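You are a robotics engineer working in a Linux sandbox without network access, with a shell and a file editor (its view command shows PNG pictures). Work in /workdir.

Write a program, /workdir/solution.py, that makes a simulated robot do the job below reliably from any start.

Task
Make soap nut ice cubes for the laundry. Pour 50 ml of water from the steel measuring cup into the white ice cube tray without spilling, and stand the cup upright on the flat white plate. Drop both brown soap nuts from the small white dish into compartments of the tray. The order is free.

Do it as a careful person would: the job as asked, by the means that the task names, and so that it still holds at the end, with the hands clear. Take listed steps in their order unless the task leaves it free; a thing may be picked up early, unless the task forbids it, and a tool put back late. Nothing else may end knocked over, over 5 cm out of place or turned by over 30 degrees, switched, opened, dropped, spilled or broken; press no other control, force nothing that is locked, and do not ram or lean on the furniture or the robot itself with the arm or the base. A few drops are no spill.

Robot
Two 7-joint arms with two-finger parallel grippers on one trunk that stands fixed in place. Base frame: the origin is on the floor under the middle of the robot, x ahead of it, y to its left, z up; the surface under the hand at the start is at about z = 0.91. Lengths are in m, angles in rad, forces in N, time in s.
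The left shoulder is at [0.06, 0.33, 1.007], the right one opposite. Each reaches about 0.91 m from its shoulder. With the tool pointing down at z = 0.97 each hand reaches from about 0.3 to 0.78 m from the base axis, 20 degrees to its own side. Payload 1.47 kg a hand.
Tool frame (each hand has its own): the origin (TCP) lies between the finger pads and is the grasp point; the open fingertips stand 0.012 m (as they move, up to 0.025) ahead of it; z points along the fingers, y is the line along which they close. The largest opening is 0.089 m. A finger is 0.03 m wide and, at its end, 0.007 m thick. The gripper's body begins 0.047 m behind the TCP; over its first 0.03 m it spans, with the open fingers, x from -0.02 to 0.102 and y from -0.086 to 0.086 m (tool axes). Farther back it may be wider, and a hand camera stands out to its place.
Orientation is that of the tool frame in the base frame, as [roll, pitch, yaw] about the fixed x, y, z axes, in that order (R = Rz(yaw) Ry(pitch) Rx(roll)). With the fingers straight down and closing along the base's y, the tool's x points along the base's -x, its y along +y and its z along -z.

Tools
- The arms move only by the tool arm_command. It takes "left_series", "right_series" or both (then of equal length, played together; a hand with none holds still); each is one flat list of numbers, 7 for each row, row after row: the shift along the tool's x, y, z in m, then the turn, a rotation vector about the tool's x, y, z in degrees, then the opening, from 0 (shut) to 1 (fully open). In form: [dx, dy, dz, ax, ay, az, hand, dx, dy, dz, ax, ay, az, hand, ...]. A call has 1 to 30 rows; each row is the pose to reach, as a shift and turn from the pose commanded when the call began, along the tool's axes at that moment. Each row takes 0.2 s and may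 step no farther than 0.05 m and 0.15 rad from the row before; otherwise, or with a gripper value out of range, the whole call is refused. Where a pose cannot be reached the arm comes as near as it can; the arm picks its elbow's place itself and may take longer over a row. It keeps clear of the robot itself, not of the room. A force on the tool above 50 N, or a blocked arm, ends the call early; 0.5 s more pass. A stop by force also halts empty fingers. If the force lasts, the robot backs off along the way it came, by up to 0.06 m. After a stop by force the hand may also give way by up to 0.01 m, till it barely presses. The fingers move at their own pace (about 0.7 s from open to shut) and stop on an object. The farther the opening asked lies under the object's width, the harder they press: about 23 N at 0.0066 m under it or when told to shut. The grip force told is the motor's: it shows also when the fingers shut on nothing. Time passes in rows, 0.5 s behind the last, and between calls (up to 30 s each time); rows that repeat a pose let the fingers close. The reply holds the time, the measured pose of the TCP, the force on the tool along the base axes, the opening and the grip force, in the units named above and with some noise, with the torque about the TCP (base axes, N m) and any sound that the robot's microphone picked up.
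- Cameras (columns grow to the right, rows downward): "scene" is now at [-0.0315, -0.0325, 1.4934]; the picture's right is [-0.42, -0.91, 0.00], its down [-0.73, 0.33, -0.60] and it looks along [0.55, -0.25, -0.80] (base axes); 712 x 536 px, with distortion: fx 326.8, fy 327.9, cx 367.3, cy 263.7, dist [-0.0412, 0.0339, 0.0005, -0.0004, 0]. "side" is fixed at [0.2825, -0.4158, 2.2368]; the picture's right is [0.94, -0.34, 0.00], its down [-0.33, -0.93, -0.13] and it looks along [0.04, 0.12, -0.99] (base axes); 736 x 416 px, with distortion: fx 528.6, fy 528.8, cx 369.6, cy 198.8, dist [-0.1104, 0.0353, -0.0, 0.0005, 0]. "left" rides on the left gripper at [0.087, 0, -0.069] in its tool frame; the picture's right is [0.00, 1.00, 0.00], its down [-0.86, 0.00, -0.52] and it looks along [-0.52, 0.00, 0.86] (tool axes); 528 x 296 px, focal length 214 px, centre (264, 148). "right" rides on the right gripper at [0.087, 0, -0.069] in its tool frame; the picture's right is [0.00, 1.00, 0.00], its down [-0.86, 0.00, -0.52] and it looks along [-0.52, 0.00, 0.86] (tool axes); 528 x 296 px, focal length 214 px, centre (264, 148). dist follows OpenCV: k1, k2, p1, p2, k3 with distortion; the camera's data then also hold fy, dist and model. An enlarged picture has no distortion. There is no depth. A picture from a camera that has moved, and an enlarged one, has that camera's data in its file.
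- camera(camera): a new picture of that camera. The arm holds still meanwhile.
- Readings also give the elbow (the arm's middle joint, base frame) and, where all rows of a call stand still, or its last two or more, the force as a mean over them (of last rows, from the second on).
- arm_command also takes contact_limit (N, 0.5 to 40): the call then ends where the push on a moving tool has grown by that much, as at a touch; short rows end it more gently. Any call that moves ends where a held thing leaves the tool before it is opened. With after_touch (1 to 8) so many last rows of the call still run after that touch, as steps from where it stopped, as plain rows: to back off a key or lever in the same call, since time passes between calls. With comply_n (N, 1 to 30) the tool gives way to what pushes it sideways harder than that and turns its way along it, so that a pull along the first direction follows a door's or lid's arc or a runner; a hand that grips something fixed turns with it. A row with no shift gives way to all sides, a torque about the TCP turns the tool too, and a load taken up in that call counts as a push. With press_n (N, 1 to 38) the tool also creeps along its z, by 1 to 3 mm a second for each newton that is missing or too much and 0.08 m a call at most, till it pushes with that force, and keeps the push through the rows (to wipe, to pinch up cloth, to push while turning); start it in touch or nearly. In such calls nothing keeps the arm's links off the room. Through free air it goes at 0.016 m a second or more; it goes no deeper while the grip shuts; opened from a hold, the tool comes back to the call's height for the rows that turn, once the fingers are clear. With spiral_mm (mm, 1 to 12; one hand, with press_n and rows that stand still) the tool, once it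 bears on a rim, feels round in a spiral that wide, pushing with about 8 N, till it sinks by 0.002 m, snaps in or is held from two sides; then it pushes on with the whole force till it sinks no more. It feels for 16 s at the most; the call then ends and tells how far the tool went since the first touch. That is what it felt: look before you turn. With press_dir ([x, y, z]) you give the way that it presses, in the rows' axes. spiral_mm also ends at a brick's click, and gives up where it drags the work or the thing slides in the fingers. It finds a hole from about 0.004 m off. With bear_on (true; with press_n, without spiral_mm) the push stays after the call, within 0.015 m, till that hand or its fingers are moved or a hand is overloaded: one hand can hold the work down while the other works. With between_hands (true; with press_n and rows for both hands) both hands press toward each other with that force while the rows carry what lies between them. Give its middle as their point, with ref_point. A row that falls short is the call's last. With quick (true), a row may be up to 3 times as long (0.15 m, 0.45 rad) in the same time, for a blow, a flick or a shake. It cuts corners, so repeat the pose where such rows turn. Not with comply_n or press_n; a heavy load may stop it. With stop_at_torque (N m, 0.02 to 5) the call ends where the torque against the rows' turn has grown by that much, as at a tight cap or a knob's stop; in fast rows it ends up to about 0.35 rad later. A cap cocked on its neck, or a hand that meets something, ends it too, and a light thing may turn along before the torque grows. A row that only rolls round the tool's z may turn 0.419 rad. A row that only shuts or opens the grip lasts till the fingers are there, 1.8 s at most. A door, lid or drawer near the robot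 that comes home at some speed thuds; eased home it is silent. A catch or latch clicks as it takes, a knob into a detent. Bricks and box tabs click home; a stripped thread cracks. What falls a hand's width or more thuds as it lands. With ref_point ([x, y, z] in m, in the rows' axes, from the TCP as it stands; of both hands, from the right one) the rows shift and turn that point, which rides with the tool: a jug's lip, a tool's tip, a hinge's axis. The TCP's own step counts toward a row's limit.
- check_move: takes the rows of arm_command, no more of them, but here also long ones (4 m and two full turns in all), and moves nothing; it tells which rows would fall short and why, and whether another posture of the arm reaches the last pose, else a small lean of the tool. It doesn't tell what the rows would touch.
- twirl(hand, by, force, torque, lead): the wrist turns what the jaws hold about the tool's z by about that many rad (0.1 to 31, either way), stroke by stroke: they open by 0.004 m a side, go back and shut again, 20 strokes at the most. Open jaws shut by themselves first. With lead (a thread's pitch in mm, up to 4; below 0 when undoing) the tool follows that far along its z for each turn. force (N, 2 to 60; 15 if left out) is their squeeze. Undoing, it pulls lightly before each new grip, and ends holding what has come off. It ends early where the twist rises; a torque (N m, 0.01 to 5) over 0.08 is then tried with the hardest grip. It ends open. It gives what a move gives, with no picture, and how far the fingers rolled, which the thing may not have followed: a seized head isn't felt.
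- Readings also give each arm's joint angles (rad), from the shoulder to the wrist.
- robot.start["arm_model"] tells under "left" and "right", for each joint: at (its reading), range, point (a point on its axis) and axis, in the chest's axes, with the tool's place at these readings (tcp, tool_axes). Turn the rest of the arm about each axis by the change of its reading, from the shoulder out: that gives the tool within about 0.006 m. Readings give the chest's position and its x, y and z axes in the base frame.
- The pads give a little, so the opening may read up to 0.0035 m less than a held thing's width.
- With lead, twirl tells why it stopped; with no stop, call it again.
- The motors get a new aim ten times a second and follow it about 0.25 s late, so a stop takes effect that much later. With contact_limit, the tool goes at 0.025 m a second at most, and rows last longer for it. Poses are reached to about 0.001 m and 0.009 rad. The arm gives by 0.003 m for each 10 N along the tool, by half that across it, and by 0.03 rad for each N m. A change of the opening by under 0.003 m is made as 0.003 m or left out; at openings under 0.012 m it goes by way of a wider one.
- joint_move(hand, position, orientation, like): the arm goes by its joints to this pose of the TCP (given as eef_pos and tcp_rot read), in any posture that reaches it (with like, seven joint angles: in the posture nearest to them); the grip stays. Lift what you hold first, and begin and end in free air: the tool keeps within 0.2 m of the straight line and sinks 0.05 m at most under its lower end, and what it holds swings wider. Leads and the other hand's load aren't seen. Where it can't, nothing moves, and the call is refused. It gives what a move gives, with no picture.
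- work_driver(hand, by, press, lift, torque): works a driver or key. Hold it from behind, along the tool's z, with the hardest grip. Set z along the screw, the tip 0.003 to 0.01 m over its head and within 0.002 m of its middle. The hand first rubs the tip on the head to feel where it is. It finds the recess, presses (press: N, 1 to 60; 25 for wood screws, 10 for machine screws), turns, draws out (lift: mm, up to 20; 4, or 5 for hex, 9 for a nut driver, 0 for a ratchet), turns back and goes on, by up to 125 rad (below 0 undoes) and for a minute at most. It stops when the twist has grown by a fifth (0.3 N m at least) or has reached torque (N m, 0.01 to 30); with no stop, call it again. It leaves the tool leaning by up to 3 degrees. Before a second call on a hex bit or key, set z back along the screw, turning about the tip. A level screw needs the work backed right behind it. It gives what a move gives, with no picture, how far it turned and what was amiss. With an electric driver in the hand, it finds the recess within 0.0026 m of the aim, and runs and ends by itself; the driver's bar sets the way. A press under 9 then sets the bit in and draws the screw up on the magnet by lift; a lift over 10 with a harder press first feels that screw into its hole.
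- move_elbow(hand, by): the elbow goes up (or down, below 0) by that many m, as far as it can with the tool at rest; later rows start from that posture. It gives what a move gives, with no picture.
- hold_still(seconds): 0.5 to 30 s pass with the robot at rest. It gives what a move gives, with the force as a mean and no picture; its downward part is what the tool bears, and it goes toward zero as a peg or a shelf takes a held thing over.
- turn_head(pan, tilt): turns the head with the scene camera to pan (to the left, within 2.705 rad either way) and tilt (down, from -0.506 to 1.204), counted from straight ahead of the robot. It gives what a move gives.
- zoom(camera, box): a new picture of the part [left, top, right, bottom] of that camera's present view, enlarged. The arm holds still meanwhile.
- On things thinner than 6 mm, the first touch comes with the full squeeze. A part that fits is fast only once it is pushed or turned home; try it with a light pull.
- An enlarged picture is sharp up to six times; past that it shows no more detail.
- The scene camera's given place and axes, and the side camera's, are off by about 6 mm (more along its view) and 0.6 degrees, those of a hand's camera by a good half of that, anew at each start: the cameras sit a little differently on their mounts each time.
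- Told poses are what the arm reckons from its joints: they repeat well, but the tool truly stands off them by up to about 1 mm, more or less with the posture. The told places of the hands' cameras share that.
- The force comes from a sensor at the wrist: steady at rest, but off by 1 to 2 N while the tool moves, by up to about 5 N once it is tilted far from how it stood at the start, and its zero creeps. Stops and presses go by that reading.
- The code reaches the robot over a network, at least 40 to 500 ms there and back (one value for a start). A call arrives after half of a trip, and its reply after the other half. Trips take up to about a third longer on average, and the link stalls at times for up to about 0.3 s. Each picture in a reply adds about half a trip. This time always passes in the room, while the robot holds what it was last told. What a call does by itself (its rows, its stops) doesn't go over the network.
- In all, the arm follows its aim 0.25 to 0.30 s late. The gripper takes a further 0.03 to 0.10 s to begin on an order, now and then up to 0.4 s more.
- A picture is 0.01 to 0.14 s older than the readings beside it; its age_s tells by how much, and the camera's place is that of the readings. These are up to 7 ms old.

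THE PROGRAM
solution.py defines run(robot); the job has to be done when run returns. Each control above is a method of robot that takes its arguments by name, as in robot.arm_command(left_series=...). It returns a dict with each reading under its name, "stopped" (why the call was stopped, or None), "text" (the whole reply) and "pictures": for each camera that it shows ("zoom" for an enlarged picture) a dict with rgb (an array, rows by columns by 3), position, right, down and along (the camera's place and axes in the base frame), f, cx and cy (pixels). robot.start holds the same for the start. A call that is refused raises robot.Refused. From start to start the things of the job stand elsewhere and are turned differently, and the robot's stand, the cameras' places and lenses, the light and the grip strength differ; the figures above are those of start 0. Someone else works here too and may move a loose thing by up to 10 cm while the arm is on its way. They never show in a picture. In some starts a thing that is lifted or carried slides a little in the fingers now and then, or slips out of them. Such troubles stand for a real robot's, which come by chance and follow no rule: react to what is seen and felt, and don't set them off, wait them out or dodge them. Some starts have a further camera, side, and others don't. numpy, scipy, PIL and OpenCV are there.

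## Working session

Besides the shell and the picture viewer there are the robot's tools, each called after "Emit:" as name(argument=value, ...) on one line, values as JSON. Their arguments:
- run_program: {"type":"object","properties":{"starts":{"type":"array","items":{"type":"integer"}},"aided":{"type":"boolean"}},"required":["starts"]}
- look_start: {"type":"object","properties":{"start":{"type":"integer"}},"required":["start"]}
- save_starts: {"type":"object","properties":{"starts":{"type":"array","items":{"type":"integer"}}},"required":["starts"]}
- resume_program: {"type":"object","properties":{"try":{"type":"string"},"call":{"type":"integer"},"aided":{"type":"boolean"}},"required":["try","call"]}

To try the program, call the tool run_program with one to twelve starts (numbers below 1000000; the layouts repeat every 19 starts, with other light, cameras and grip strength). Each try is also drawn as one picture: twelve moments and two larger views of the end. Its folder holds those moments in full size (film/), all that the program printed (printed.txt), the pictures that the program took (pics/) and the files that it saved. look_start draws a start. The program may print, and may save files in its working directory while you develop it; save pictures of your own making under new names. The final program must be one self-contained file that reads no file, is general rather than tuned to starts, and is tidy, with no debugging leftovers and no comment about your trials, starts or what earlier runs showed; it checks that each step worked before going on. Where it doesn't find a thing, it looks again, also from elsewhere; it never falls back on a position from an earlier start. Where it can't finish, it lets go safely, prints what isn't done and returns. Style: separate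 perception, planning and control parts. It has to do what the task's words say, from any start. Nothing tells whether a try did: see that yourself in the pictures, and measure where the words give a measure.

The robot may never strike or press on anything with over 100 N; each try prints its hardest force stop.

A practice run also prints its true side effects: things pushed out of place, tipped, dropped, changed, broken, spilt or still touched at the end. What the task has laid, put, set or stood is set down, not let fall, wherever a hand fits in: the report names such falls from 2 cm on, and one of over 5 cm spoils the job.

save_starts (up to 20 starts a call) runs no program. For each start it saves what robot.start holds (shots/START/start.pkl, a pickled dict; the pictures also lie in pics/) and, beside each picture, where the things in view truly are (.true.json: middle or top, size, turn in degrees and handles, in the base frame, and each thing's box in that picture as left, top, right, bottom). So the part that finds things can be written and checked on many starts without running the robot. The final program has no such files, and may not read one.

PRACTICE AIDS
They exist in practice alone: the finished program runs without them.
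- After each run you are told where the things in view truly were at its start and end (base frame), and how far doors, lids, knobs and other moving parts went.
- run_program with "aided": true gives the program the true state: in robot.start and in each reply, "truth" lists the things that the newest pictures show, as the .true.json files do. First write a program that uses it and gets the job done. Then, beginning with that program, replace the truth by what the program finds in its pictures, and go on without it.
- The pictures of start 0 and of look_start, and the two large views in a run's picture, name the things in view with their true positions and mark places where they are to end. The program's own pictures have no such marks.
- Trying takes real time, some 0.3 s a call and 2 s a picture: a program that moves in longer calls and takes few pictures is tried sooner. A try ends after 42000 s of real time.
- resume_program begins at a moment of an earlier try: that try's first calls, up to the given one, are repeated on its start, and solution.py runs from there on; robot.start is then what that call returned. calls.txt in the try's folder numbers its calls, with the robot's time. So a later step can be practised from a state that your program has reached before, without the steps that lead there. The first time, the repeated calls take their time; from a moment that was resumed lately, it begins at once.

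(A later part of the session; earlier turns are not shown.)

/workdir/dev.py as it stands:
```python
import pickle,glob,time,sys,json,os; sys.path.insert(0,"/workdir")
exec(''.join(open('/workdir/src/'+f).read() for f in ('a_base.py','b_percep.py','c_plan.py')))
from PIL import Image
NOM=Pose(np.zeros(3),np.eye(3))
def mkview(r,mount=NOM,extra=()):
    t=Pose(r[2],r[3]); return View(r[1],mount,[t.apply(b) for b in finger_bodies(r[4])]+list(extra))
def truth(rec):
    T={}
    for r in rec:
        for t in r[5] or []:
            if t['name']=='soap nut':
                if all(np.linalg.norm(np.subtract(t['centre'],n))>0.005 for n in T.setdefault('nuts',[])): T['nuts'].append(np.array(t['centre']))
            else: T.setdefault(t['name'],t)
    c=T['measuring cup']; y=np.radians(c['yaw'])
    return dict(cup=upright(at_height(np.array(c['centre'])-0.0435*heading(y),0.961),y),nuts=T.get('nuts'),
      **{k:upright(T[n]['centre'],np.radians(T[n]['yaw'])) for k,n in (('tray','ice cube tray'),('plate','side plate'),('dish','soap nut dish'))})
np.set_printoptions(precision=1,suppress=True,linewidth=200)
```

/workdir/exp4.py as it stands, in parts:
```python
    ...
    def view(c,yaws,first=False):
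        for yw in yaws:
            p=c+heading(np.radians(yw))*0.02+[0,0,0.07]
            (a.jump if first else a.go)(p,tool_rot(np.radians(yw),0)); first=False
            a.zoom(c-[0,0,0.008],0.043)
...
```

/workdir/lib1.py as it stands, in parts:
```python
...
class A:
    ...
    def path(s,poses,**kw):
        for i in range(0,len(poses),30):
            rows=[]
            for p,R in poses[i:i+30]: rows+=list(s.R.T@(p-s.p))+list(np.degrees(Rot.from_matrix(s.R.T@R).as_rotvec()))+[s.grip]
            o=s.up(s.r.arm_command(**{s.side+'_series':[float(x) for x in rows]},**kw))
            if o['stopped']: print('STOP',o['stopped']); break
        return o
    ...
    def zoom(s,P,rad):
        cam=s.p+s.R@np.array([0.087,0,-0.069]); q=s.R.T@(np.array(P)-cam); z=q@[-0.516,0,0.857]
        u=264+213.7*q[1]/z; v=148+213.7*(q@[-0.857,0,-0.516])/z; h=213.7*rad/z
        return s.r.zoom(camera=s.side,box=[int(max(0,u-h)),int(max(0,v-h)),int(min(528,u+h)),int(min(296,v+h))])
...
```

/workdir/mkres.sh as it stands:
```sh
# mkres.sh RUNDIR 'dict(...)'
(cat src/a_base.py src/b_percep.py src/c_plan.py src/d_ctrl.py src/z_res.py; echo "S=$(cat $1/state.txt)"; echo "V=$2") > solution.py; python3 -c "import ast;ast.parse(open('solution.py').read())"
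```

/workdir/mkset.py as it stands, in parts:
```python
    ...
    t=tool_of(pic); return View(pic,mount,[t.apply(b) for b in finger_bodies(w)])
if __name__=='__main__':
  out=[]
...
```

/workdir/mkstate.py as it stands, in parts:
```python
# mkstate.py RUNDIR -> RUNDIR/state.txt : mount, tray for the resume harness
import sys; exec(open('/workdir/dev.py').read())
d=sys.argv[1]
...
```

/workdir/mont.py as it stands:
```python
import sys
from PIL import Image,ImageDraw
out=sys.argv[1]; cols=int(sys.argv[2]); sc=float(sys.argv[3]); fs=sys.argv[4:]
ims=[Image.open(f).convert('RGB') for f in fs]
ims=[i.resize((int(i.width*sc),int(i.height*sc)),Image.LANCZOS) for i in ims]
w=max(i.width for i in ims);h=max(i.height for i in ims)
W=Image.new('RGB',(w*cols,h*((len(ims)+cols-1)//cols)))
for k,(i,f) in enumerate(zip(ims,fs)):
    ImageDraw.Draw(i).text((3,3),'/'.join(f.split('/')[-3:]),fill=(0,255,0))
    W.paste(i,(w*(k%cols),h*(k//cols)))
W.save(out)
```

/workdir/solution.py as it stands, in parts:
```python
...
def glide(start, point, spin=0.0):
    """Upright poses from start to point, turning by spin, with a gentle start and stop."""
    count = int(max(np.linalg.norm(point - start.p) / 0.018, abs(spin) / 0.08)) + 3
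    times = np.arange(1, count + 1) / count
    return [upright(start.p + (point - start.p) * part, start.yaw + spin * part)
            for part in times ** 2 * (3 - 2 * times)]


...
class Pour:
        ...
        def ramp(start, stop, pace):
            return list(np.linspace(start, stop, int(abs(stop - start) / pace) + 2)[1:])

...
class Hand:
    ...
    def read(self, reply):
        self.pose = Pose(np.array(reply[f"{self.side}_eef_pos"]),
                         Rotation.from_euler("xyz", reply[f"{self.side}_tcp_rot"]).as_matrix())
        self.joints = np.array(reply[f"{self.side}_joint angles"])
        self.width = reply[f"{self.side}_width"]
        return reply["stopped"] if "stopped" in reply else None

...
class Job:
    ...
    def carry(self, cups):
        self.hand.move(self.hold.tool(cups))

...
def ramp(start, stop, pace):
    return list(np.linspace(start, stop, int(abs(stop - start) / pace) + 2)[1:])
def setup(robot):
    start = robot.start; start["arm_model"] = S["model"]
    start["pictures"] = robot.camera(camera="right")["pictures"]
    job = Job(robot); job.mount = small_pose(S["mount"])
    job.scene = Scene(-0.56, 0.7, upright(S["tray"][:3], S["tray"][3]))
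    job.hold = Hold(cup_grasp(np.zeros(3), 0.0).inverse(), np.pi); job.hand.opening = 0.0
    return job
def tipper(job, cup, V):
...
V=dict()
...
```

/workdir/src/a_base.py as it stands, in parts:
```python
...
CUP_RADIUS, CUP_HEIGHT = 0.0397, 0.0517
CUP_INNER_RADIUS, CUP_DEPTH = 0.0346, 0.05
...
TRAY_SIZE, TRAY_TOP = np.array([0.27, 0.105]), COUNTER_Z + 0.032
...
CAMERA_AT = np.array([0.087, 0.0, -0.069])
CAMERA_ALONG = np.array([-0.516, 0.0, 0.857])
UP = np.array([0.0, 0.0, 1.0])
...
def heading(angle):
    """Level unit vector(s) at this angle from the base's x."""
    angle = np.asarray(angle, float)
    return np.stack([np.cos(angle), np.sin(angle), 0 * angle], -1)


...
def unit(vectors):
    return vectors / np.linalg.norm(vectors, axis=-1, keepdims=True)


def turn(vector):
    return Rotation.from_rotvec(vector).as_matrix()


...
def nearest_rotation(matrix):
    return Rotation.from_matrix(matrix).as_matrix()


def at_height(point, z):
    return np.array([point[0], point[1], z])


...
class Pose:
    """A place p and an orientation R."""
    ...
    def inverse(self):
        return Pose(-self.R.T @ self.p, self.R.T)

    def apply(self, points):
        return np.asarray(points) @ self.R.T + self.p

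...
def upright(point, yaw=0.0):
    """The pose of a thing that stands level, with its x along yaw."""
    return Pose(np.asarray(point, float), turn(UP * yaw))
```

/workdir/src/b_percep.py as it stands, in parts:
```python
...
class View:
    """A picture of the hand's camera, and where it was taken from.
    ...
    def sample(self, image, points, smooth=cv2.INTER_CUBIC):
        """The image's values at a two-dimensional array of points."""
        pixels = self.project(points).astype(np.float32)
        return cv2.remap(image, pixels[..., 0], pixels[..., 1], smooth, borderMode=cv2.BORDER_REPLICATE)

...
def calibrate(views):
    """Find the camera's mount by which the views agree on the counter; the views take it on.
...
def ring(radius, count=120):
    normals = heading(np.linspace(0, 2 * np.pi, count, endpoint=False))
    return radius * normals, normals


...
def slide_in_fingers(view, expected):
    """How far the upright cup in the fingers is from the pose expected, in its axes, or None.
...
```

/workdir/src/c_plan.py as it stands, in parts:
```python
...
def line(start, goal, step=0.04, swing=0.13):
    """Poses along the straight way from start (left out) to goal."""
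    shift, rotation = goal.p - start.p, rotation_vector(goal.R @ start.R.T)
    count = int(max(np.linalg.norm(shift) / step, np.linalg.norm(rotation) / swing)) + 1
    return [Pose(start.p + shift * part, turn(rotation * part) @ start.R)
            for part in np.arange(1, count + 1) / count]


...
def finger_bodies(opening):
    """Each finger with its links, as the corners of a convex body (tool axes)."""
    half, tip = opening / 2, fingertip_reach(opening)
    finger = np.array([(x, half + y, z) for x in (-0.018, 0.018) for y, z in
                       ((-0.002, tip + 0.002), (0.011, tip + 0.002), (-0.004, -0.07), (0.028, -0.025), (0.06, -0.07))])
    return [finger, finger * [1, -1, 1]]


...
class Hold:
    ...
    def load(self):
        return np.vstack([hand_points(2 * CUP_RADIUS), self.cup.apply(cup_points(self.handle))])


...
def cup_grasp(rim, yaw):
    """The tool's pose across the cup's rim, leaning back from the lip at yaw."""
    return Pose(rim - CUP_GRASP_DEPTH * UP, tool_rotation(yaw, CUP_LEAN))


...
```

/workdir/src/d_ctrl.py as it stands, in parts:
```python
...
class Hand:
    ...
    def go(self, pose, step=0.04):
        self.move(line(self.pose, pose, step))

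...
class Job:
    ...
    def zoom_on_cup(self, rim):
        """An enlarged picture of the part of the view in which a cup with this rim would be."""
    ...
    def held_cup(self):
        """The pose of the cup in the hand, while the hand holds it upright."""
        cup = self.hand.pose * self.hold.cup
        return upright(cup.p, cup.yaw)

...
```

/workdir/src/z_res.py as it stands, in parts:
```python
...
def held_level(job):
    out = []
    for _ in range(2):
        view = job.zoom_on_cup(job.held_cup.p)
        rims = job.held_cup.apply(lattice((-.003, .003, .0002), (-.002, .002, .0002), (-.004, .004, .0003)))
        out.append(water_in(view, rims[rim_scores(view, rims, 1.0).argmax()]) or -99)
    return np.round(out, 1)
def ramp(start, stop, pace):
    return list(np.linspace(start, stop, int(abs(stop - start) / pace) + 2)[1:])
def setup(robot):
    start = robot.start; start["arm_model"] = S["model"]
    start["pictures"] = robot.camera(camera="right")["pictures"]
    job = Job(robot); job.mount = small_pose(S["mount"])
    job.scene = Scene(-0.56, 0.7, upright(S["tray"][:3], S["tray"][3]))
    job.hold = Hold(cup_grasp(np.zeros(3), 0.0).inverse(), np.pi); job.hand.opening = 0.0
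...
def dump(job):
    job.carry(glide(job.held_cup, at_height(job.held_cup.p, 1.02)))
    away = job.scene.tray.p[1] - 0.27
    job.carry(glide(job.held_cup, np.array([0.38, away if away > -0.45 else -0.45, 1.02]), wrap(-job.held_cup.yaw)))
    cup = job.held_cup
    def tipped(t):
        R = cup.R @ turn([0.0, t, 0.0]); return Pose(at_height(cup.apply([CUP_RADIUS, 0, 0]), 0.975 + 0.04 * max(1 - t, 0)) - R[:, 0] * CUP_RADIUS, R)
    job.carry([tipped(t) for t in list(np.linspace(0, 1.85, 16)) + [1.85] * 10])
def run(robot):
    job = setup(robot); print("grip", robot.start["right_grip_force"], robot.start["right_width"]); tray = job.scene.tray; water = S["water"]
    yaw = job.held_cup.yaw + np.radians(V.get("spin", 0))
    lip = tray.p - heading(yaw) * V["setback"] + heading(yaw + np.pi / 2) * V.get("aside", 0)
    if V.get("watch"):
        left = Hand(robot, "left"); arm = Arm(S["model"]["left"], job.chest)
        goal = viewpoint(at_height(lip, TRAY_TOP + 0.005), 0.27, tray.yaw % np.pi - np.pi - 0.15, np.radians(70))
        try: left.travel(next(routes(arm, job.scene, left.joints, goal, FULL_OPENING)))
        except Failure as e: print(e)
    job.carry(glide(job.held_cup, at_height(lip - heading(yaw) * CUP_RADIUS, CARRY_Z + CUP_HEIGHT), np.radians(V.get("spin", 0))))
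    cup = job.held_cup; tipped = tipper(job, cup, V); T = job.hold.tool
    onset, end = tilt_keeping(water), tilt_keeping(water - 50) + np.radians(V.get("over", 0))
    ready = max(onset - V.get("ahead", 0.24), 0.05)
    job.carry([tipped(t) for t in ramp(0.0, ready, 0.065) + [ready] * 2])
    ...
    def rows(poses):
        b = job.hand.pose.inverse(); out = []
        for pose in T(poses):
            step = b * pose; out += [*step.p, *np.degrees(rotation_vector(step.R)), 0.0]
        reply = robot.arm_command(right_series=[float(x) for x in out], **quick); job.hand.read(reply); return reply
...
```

Emit:
run_program(starts=[1016], aided=true)

```text
start 1016: the program crashed; ended at 66 s after 50 calls; force stops 0; side effects: none; picture: runs/020_start1016/film.png
truly, at the start (base frame, m): measuring cup middle [0.342, -0.262, 0.936], turned -148.0 degrees; ice cube tray middle [0.375, 0.001, 0.926], turned 99.0 degrees; side plate middle [0.605, -0.235, 0.92], turned -90.0 degrees; soap nut middle [0.523, -0.058, 0.923], turned -99.0 degrees; soap nut middle [0.568, -0.075, 0.924], turned 156.0 degrees; whipping disc middle [0.547, 0.057, 0.942], turned to -0.0 degrees (shut 0.0, open 360.0); soap nut dish middle [0.536, -0.054, 0.925], turned -89.0 degrees; blender foot middle [0.624, 0.057, 0.941], turned -90.0 degrees; kitchen scale tare button middle [0.55, -0.479, 0.929], slid to -0.0 (shut 0.0, open 0.002)
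truly, at the end (base frame, m): measuring cup middle [0.342, -0.264, 0.936], turned -148.0 degrees; ice cube tray middle [0.375, 0.001, 0.926], turned 99.0 degrees; side plate middle [0.605, -0.235, 0.92], turned -90.0 degrees; soap nut middle [0.523, -0.058, 0.923], turned -99.0 degrees; soap nut middle [0.568, -0.075, 0.924], turned 156.0 degrees; soap nut dish middle [0.536, -0.054, 0.925], turned -89.0 degrees; kitchen scale tare button middle [0.55, -0.479, 0.929], slid to -0.0 (shut 0.0, open 0.002); kitchen scale middle [0.64, -0.43, 0.919], turned -94.0 degrees; whipping disc middle [0.547, 0.057, 0.942], turned to -0.0 degrees (shut 0.0, open 360.0); blender foot middle [0.624, 0.057, 0.941], turned -90.0 degrees; measuring jug middle [0.795, -0.21, 0.982], turned 110.0 degrees; glass bowl middle [0.685, 0.3, 0.97], turned -90.0 degrees
truly, parts that move: whipping disc turns from 0 (shut) to 360 (open) degrees: -0 at the start, -0 to -0 on the way, -0 at the end; kitchen scale tare button slides from 0 (shut) to 2 (open) mm: -0 at the start, -0 to -0 on the way, -0 at the end; jar cupboard door turns from 0 (shut) to 108 (open) degrees: 0 at the start, 0 to 0 on the way, 0 at the end
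0 30 0.014 w 0.0773 N 23.5 dyaw 0 [(-0.2, -0.011), (-0.1, 0.008), (3.0, -0.077), (5.9, -0.117), (9.9, -0.143)] tilt 10
6 30 0.014 w 0.0787 N 23.1 dyaw -1 [(0.1, 0.024), (1.0, 0.0), (3.0, -0.018), (2.5, -0.02), (1.1, -0.016)] tilt 4
Traceback (most recent call last):
  File "solution.py", line 1575, in run
    hand.go(grasp.shifted(0.05 * UP)); hand.go(grasp, 0.015); hand.grip(0.0); w = hand.width
    ~~~~~~~^^^^^^^^^^^^^^^^^^^^^^^^^^
  File "solution.py", line 1041, in go
    self.move(line(self.pose, pose, step))
    ~~~~~~~~~^^^^^^^^^^^^^^^^^^^^^^^^^^^^^
  File "solution.py", line 1036, in move
    raise Failure(stopped)
<run_path>.Failure: stopped in row 3 (right hand): the arm was blocked (forearm on something outside); the commanded pose is now the measured one
```

```bash
cd /workdir
sh mkres.sh runs/016_start1016 'dict()'; cat >> solution.py <<'E'
def run(robot):
    job = setup(robot); hand = job.hand; cup = job.held_cup
    def show(tag):
        r = robot.hold_still(seconds=0.5); hand.read(r)
        t = [t for t in robot.camera(camera="right")["truth"] if t["name"] == "measuring cup"][0]
        print(tag, "hand", np.degrees(np.arccos((hand.pose * job.hold.cup).R[2, 2])).round(1), "true", t.get("tilt"), "w", hand.width, r["right_grip_force"], r["right_wrist_force"], r["right_wrist_torque"])
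    show("start"); print(hand.joints)
    for clear in (0.025, 0.005):
        tipped = tipper(job, cup, dict(clear=clear))
        job.carry(glide(job.held_cup, tipped(0.0).p))
        job.carry([tipped(t) for t in ramp(0, 0.355, 0.065) + [0.355] * 2]); show(f"{clear} slow")
        job.carry([tipped(t) for t in ramp(0.355, 0.49, 0.135)]); show("one brisk row"); print(hand.joints)
        job.carry([tipped(t) for t in ramp(0.49, 0.0, 0.1)]); show("back")
E
```

```text
(no output)
```

Emit:
resume_program(try="016_start1016", call=67, aided=true)

```text
start 1016: the program ran to its end; ended at 117 s after 23 calls; force stops 0; side effects: measuring cup is still touched; picture: runs/021_start1016/film.png
truly, at the start (base frame, m): measuring cup middle [0.342, -0.262, 0.936], turned -148.0 degrees; ice cube tray middle [0.375, 0.001, 0.926], turned 99.0 degrees; side plate middle [0.605, -0.235, 0.92], turned -90.0 degrees; soap nut middle [0.523, -0.058, 0.923], turned -99.0 degrees; soap nut middle [0.568, -0.075, 0.924], turned 156.0 degrees; whipping disc middle [0.547, 0.057, 0.942], turned to -0.0 degrees (shut 0.0, open 360.0); soap nut dish middle [0.536, -0.054, 0.925], turned -89.0 degrees; blender foot middle [0.624, 0.057, 0.941], turned -90.0 degrees; kitchen scale tare button middle [0.55, -0.479, 0.929], slid to -0.0 (shut 0.0, open 0.002)
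truly, at the end (base frame, m): measuring cup middle [0.281, -0.014, 0.968], turned -171.0 degrees; ice cube tray middle [0.375, 0.001, 0.926], turned 99.0 degrees; side plate middle [0.605, -0.235, 0.92], turned -90.0 degrees; soap nut middle [0.402, -0.068, 0.922], turned -40.0 degrees; soap nut middle [0.375, -0.072, 0.92], turned -118.0 degrees; soap nut dish middle [0.536, -0.055, 0.925], turned -89.0 degrees; whipping disc middle [0.547, 0.057, 0.942], turned to -0.0 degrees (shut 0.0, open 360.0); blender foot middle [0.624, 0.057, 0.941], turned -90.0 degrees; glass bowl middle [0.685, 0.3, 0.97], turned -90.0 degrees
truly, parts that move: whipping disc turns from 0 (shut) to 360 (open) degrees: -0 at the start, -0 to -0 on the way, -0 at the end; kitchen scale tare button slides from 0 (shut) to 2 (open) mm: -0 at the start, -0 to -0 on the way, -0 at the end; blender high speed button slides from 0 (shut) to 3 (open) mm: -0 at the start, -0 to -0 on the way, -0 at the end; blender low speed button slides from 0 (shut) to 3 (open) mm: -0 at the start, -0 to -0 on the way, -0 at the end; jar cupboard door turns from 0 (shut) to 108 (open) degrees: 0 at the start, 0 to 0 on the way, 0 at the end
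start hand 0.3 true 0 w 0.0776 24.1 [0.1, 2.0, -2.3] [-0.26, -0.04, -0.15]
[ 0.009 -0.775  0.955  2.527  0.372  0.744  0.538]
0.025 slow hand 20.6 true 17 w 0.0776 23.0 [0.1, 0.3, -2.0] [-0.05, -0.02, 0.0]
one brisk row hand 27.7 true 24 w 0.0776 23.7 [0.3, 0.0, -1.7] [0.01, 0.03, 0.0]
[-0.098 -0.41   0.871  2.147  0.302  1.248  0.487]
back hand 0.3 true 7 w 0.0776 24.1 [0.1, 1.9, -2.2] [-0.24, -0.02, -0.14]
0.005 slow hand 20.3 true 13 w 0.0776 23.4 [0.2, 0.6, -1.8] [-0.08, 0.01, -0.02]
one brisk row hand 27.7 true 21 w 0.0776 23.3 [0.5, 0.0, -1.7] [0.01, 0.06, -0.01]
[-0.108 -0.405  0.895  2.196  0.314  1.19   0.483]
back hand 0.4 true 7 w 0.0776 23.6 [-0.1, 1.8, -2.1] [-0.23, -0.05, -0.13]
```

```bash
cd /workdir; python3 - <<'E'
from PIL import Image
import glob
fs=sorted(glob.glob('runs/021_start1016/pics/*right.png'))[1:7]
W=Image.new('RGB',(1500,680))
for k,f in enumerate(fs): W.paste(Image.open(f).crop((164,160,364,296)).resize((500,340),Image.BICUBIC),(500*(k%3),340*(k//3)))
W.save('v/a.png')
E
```

```text
(no output)
```

View /workdir/v/a.png

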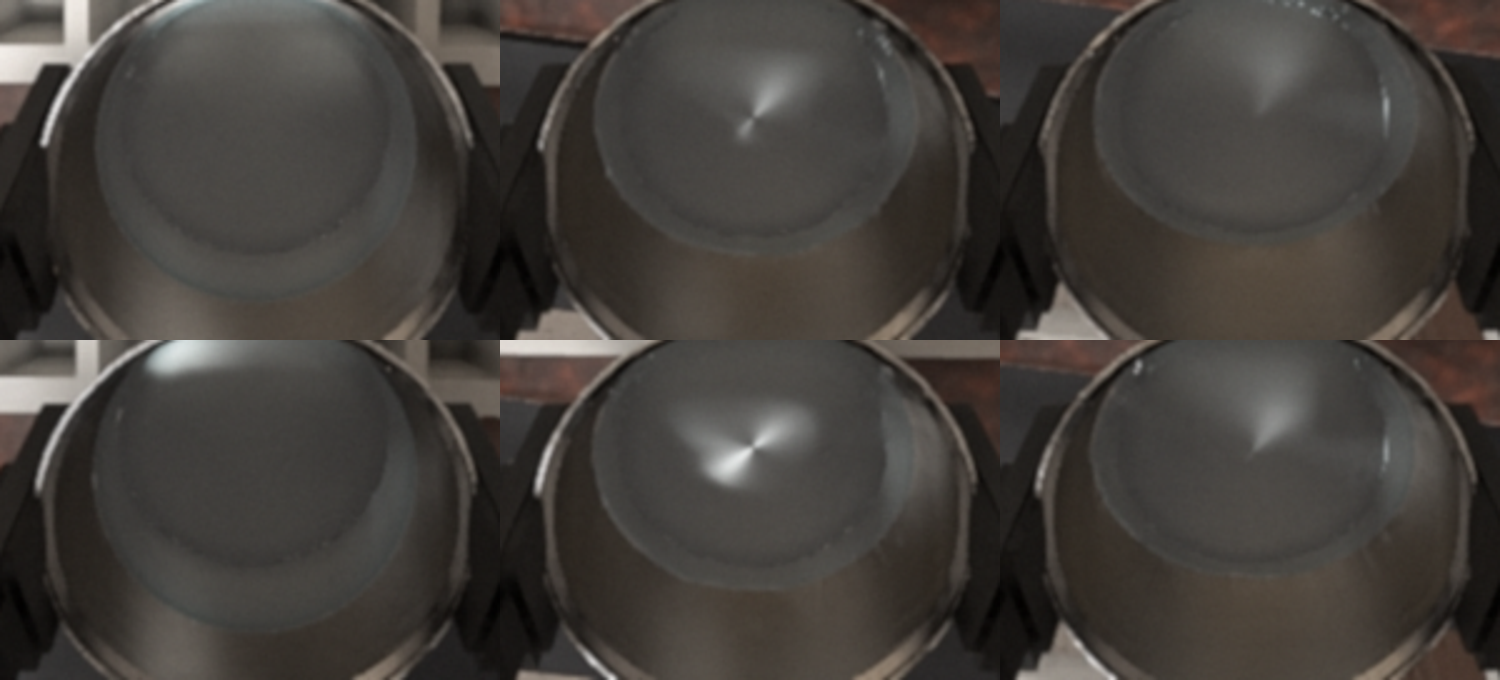

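```bash
cd /workdir && cat > mkheld.py <<'E'
# mkheld.py RUNGLOB... -> /tmp/held.pkl : in-hand zooms with mount and nominal cup pose
import sys; exec(open('/workdir/dev.py').read())
CAM=Pose(CAMERA_AT,nearest_rotation(np.column_stack([[0,1,0],np.cross(CAMERA_ALONG,[0,1,0]),CAMERA_ALONG])))
def pic(f):
    j=json.load(open(f[:-4]+'.json')); j['rgb']=np.array(Image.open(f).convert('RGB')); return j
out=pickle.load(open('/workdir/held.pkl','rb')) if os.path.exists('/workdir/held.pkl') else {}
for d in sys.argv[1:]:
    d,_,src=d.partition(':'); src=src or d
    views=[]
    for f in sorted(glob.glob(src+'/pics/*_right.png'))[1:5]:
        tool=View(pic(f),NOM).told*CAM.inverse(); views.append(View(pic(f),NOM,[tool.apply(b) for b in finger_bodies(0.089)]))
    m,n=calibrate(views); k=0
    for f in sorted(glob.glob(d+'/pics/*_zoom.png')):
        j=pic(f); v=View(j,m); cup=v.told*CAM.inverse()*cup_grasp(np.zeros(3),0.).inverse()
        if j['f']<520 and j['cy']<120: out[f]=(j,m,cup); k+=1
    print(d,n,k)
pickle.dump(out,open('/workdir/held.pkl','wb'))
E
python3 mkheld.py runs/016_start* runs/011_start{0,9,10,12,17} runs/015_start*
cat > /tmp/h1.py <<'E'
exec(open('/workdir/dev.py').read())
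H=pickle.load(open('held.pkl','rb')); rows=[]; seen={}
for f,(j,m,cup) in H.items():
    d=f.split('/')[1]; seen.setdefault(d,[]).append(f)
for d,fs in seen.items():
    pair=[]
    for f in (fs[min(1,len(fs)-1)],fs[-1]):
        j,m,cup=H[f]; v=View(j,m)
        a,r=np.meshgrid(np.radians(np.linspace(30,330,740)),np.linspace(0.026,0.042,80))
        im=v.sample(v.rgb,cup.apply(heading(a)*r[...,None]-0.05*UP)); im=((im/np.median(im)-1)*250+128).clip(0,255).astype(np.uint8).copy()
        cv2.putText(im,f[5:].replace('pics/',''),(2,10),0,.35,(0,255,0)); pair.append(im)
    rows.append(np.hstack(pair))
Image.fromarray(np.vstack(rows)).save('v/a.png')
E
python3 /tmp/h1.py
```

```text
runs/016_start1008 410 5
runs/016_start1010 385 5
runs/016_start1016 679 9
runs/011_start0 318 6
runs/011_start9 733 10
runs/011_start10 349 9
runs/011_start12 382 6
runs/011_start17 201 14
runs/015_start142 639 7
runs/015_start161 650 7
runs/015_start180 632 7
runs/015_start199 656 7
runs/015_start218 746 7
runs/015_start237 642 7
```

View /workdir/v/a.png

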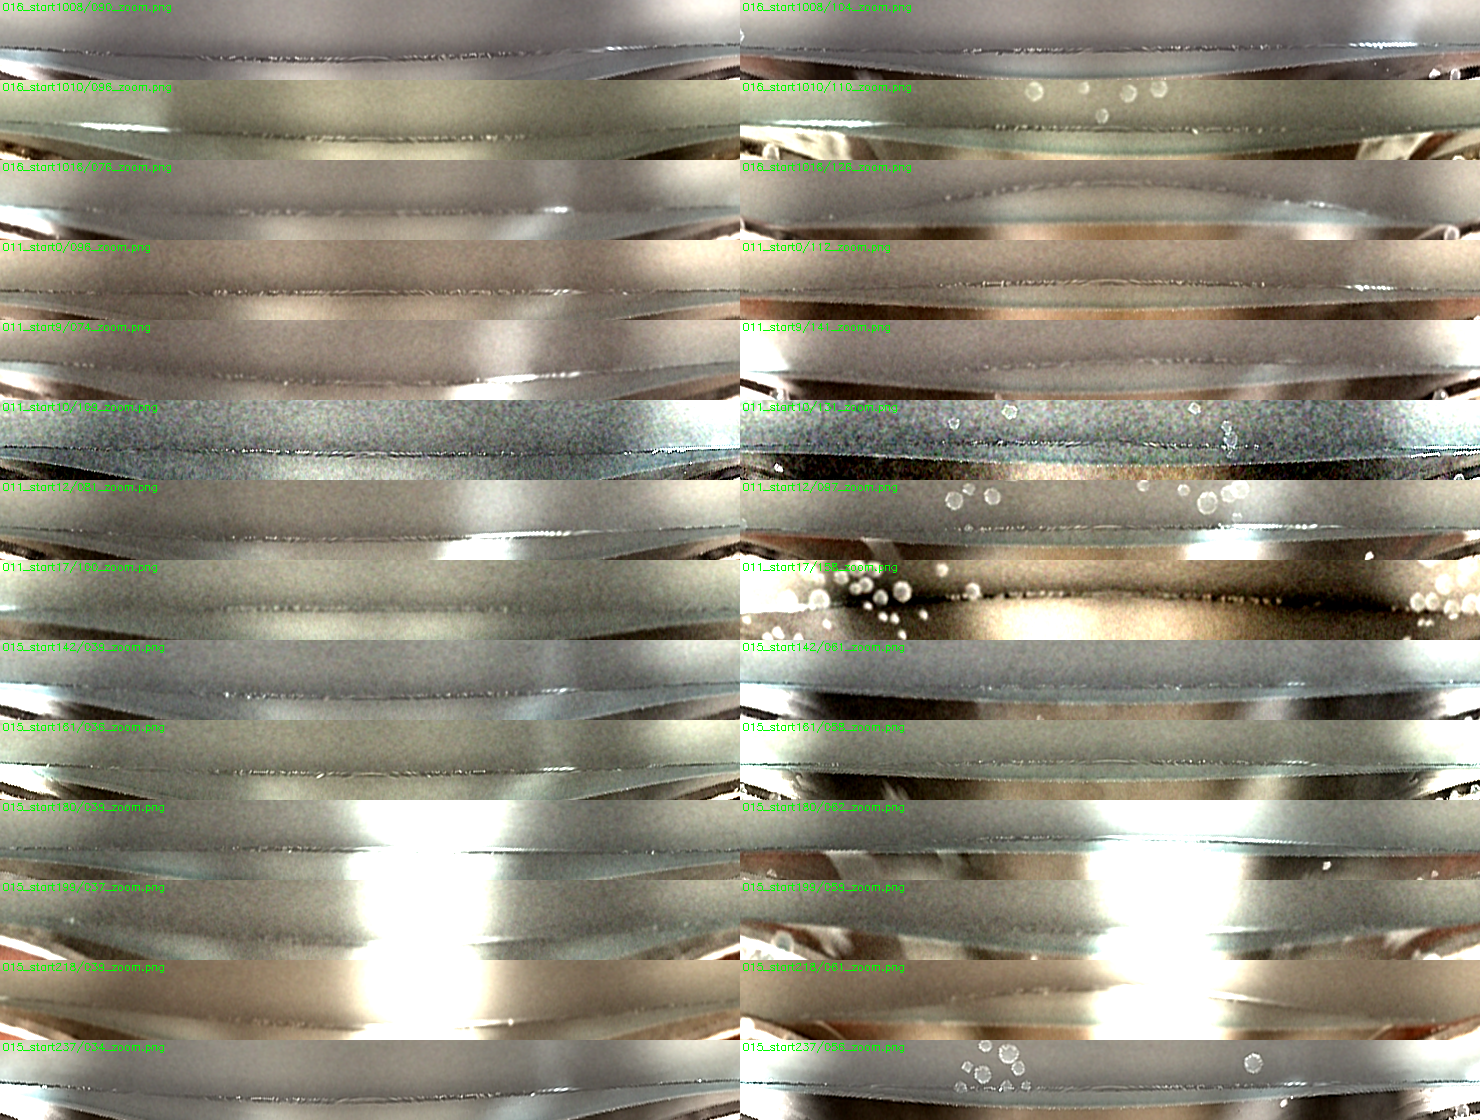

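```bash
cd /workdir; python3 - <<'E'
p='src/z_res.py'; s=open(p).read()
i=s.index('    if V.get("watch"):\n        t0')
s=s[:i]+'''    job.zoom_on_cup(job.held_cup.p)
    if V.get("dwell") is None:
        t0 = rows(over)["time"]; job.zoom_on_cup(job.held_cup.p); rows([tipped(t) for t in ramp(end, ready, V.get("back", 0.135))] + [tipped(t) for t in ramp(ready, 0.0, 0.1)])
    else:
        t0 = rows(over + back + [tipped(t) for t in ramp(ready, 0.0, 0.1)])["time"]
    job.hand.go(T([upright(at_height(tray.p - heading(yaw) * 0.1, 1.06), yaw)])[0], 0.03)
    for wait in (0, V.get("after", 4.0)):
        if wait: job.hand.wait(wait)
        robot.zoom(camera="right", box=[104, 10, 424, 190])
    print(V, "water", water, "->", held_level(job), "lip over tray", round(over[-1].apply([CUP_RADIUS, 0, 0])[2] - TRAY_TOP, 4), "t0", t0)
'''
open(p,'w').write(s)
E
sh mkres.sh runs/016_start1008 'dict(setback=0.028,low=1,clear=0.004,over=3)'
```

```text
(no output)
```

Emit:
resume_program(try="016_start1008", call=75)

```text
start 1008: the program ran to its end; ended at 164 s after 13 calls; force stops 0; side effects: measuring cup is still touched; picture: runs/022_start1008/film.png
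truly, at the start (base frame, m): measuring cup middle [0.345, -0.51, 0.936], turned 174.0 degrees; ice cube tray middle [0.312, -0.244, 0.926], turned -98.0 degrees; side plate middle [0.555, -0.285, 0.92], turned -90.0 degrees; soap nut middle [0.473, -0.108, 0.923], turned -99.0 degrees; soap nut middle [0.518, -0.125, 0.924], turned 156.0 degrees; whipping disc middle [0.497, 0.007, 0.942], turned to -0.0 degrees (shut 0.0, open 360.0); soap nut dish middle [0.486, -0.104, 0.925], turned -89.0 degrees; kitchen scale tare button middle [0.5, -0.529, 0.929], slid to -0.0 (shut 0.0, open 0.002); blender foot middle [0.574, 0.007, 0.941], turned -90.0 degrees; kitchen scale middle [0.59, -0.48, 0.919], turned -94.0 degrees
truly, at the end (base frame, m): measuring cup middle [0.172, -0.223, 1.034], turned 173.0 degrees; ice cube tray middle [0.312, -0.243, 0.926], turned -98.0 degrees; side plate middle [0.555, -0.285, 0.92], turned -90.0 degrees; soap nut middle [0.334, -0.171, 0.922], turned 148.0 degrees; soap nut middle [0.307, -0.168, 0.922], turned 86.0 degrees; soap nut dish middle [0.486, -0.104, 0.925], turned -89.0 degrees; whipping disc middle [0.497, 0.007, 0.942], turned to -0.0 degrees (shut 0.0, open 360.0); glass bowl middle [0.635, 0.25, 0.97], turned -90.0 degrees; paper towel middle [0.605, 0.584, 0.914], its own corners [[0.485, 0.684, 0.91], [0.497, 0.473, 0.914], [0.722, 0.484, 0.911], [0.709, 0.703, 0.91]], 96% lying open; kitchen scale tare button middle [0.5, -0.529, 0.929], slid to -0.0 (shut 0.0, open 0.002)
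truly, parts that move: whipping disc turns from 0 (shut) to 360 (open) degrees: -0 at the start, -0 to -0 on the way, -0 at the end; kitchen scale tare button slides from 0 (shut) to 2 (open) mm: -0 at the start, -0 to -0 on the way, -0 at the end; kettle lid turns from 0 (shut) to 82 (open) degrees: -0 at the start, -0 to -0 on the way, -0 at the end; blender high speed button slides from 0 (shut) to 3 (open) mm: -0 at the start, -0 to -0 on the way, -0 at the end; blender low speed button slides from 0 (shut) to 3 (open) mm: -0 at the start, -0 to -0 on the way, -0 at the end; kettle switch turns from 0 (shut) to 14 (open) degrees: 0 at the start, 0 to 0 on the way, 0 at the end
grip 28.1 0.0775
{'setback': 0.028, 'low': 1, 'clear': 0.004, 'over': 3} water 98.914 -> [45.5 45.5] lip over tray 0.0204 t0 150.1
```

```bash
cd /workdir; d=runs/$(ls runs | tail -1); tail -14 $d/calls.txt | cut -d' ' -f2,4 | tr '\n' ';'; python3 mont.py v/a.png 2 1.3 $(ls $d/pics/*zoom.png | tail -6 | head -4)
```

```text
141.8 arm_command;142.2 camera;144.4 arm_command;147.3 arm_command;147.8 zoom;150.1 arm_command;150.6 zoom;153.7 arm_command;155.5 arm_command;156.0 zoom;161.1 hold_still;161.7 zoom;162.4 zoom;163.5 zoom;
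```

View /workdir/v/a.png

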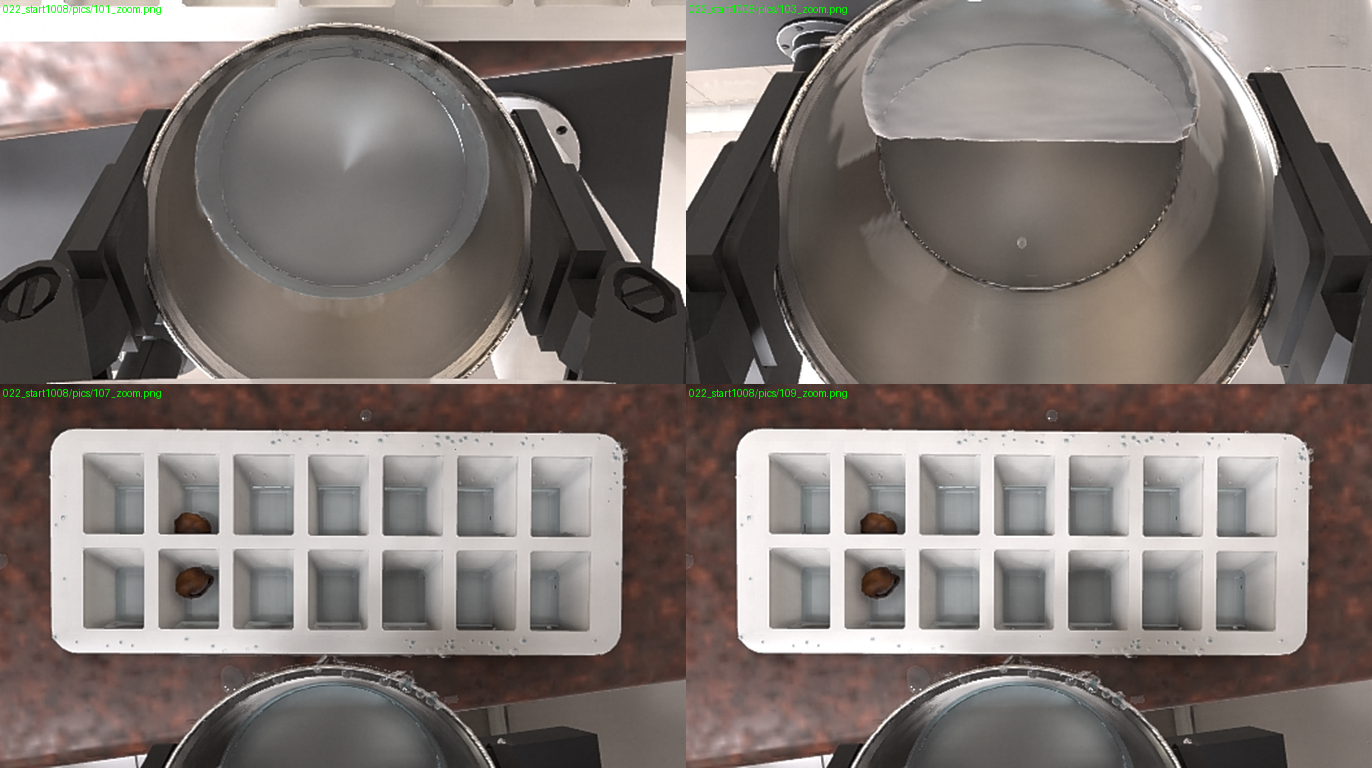

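```bash
cd /workdir; python3 - <<'E'
from PIL import Image,ImageDraw
import glob
ims=[]
for d in ['011_start0','011_start12','011_start17','011_start10','011_start9']:
    f=sorted(glob.glob(f'runs/{d}/pics/*right.png'))[-1]; ims.append((d,Image.open(f).crop((124,30,404,200)).resize((490,297),Image.BICUBIC)))
for d in sorted(glob.glob('runs/009*'))[:4]:
    f=sorted(glob.glob(f'{d}/pics/*zoom.png'))[-1]; ims.append((d,Image.open(f).resize((490,275),Image.BICUBIC)))
W=Image.new('RGB',(1470,891))
for k,(d,i) in enumerate(ims): ImageDraw.Draw(i).text((3,3),d,fill=(0,255,0)); W.paste(i,(490*(k%3),297*(k//3)))
W.save('v/a.png')
E
```

```text
(no output)
```

View /workdir/v/a.png

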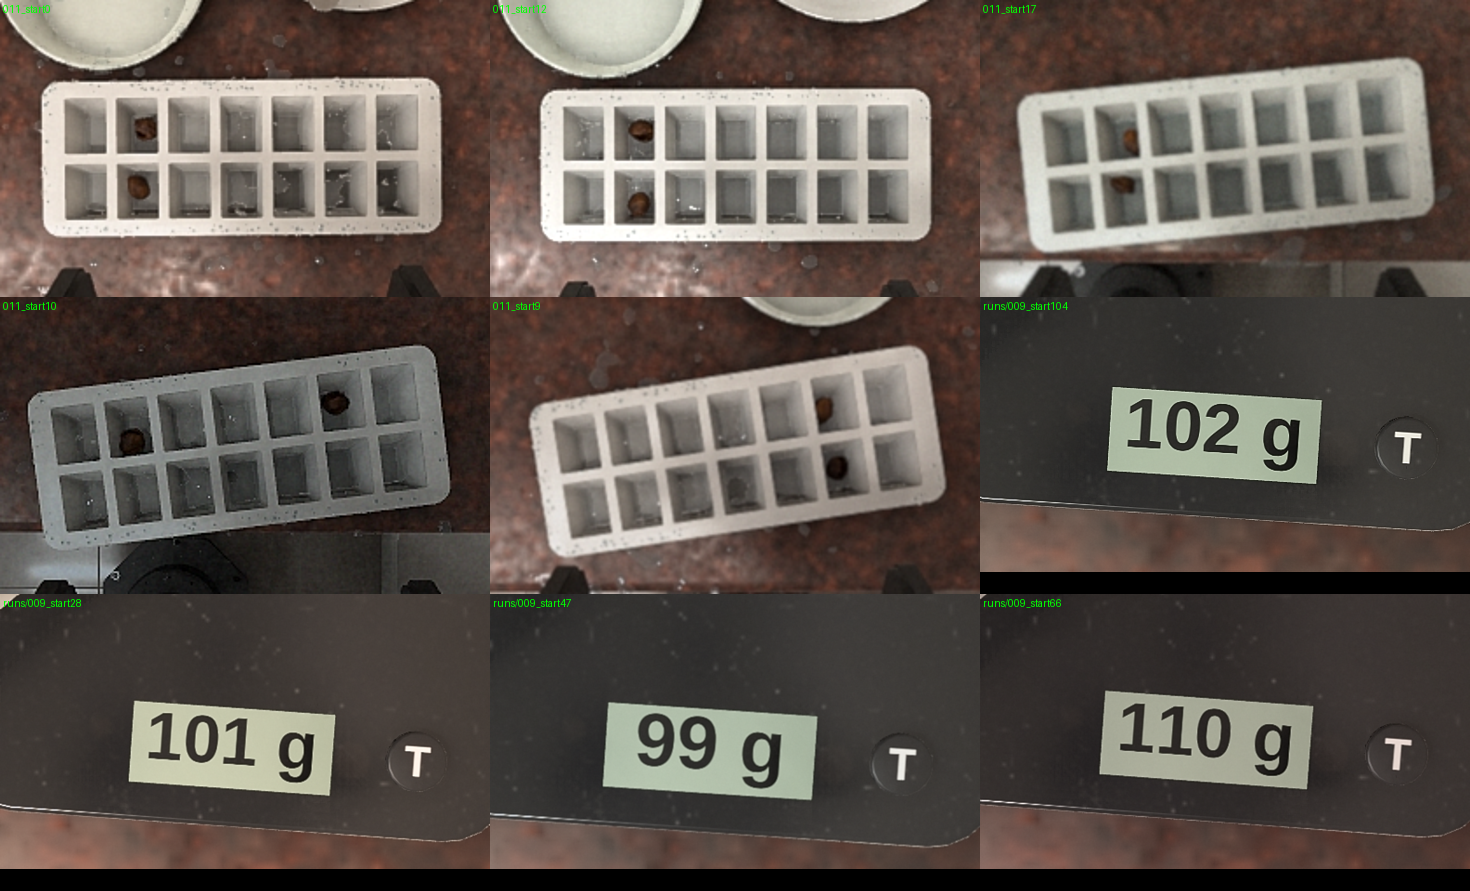

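```bash
cd /workdir && python3 mkheld.py runs/022_start1008:runs/016_start1008 runs/019_start1016:runs/016_start1016 runs/018_start1016:runs/016_start1016 >/dev/null; cat > /tmp/h2.py <<'E'
exec(open('/workdir/dev.py').read())
import matplotlib; matplotlib.use('Agg'); import matplotlib.pyplot as plt
E
python3 /tmp/h2.py 2>&1 | tail -1; cat > /tmp/h2.py <<'E'
exec(open('/workdir/dev.py').read())
H=pickle.load(open('held.pkl','rb'))
FILL={'016_start1008':(99,53,100),'016_start1010':(92,45,106),'016_start1016':(100,66,86),'011_start0':(98,45,108),'011_start9':(92,37,90),'011_start10':(87,33,122),'011_start12':(86,29,93),'011_start17':(75,21,92),
 '015_start142':(82,31,50),'015_start161':(84,29,50),'015_start180':(80,22,50),'015_start199':(94,39,50),'015_start218':(88,44,50),'015_start237':(84,31,50),'022_start1008':(99,45,102),'019_start1016':(66,66,0),'018_start1016':(66,66,0)}
ANG=np.radians(np.arange(-16,8.01,.25))
def profile(view,cup,water,R=0.0345,n=1.33):
    arc=ring(R,360)[0][100:261]-CUP_DEPTH*UP
    pts=np.array([cup.apply(arc@turn([0,a,0]).T) for a in ANG])
    surf=min(cup.apply([0,0,-CUP_DEPTH+water*1e-6/(np.pi*CUP_INNER_RADIUS**2)])[2],cup.apply([CUP_INNER_RADIUS,0,0])[2])
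    cos=-unit(pts-view.camera.p)[...,2]
    pts=pts+UP*(np.maximum(surf-pts[...,2],0)*(1-cos/np.sqrt(n*n-1+cos**2)))[...,None]
    s=view.shade; k=view.focal/388
    fine=np.abs(cv2.GaussianBlur(s,(0,0),.7*k)-cv2.GaussianBlur(s,(0,0),1.8*k))
    fine=fine/(fine+0.02)
    return view.sample(fine,pts,cv2.INTER_LINEAR).mean(1)
if __name__=='__main__':
  rows=[]; per={}
  for f in H: per.setdefault(f.split('/')[1],[]).append(f)
  for d,fs in per.items():
    if d.startswith('015'): pick=[(fs[2],0),(fs[4],0),(fs[-1],1)]
    else: pick=[(f,int(os.path.basename(f)[:3])>=FILL[d][2]) for f in fs]; pick=pick[:1]+pick[-2:] if len(pick)>4 else pick
    row=[]
    for f,after in pick[:4]:
        j,m,cup=H[f]; v=View(j,m); c0=upright(cup.p,cup.yaw)
        if cup.R[2,2]>.99:
            s=slide_in_fingers(v,c0)
            if s is not None: cup=cup*upright(s)
        p=profile(v,cup,FILL[d][after]); im=np.full((70,370,3),255,np.uint8)
        cv2.line(im,(int(64*3.8),0),(int(64*3.8),70),(200,200,255))
        cv2.polylines(im,[np.int32(np.c_[np.arange(len(p))*3.8,68-p*120])],False,(0,0,0)); cv2.putText(im,f[5:].replace('pics/','')[:-9]+f" {FILL[d][after]}",(2,10),0,.35,(0,128,0)); row.append(im)
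    rows.append(np.hstack(row+[np.full((70,370,3),255,np.uint8)]*(4-len(row))))
  Image.fromarray(np.vstack(rows)).save('v/a.png')
E
python3 /tmp/h2.py
```

```text
ModuleNotFoundError: No module named 'matplotlib'
```

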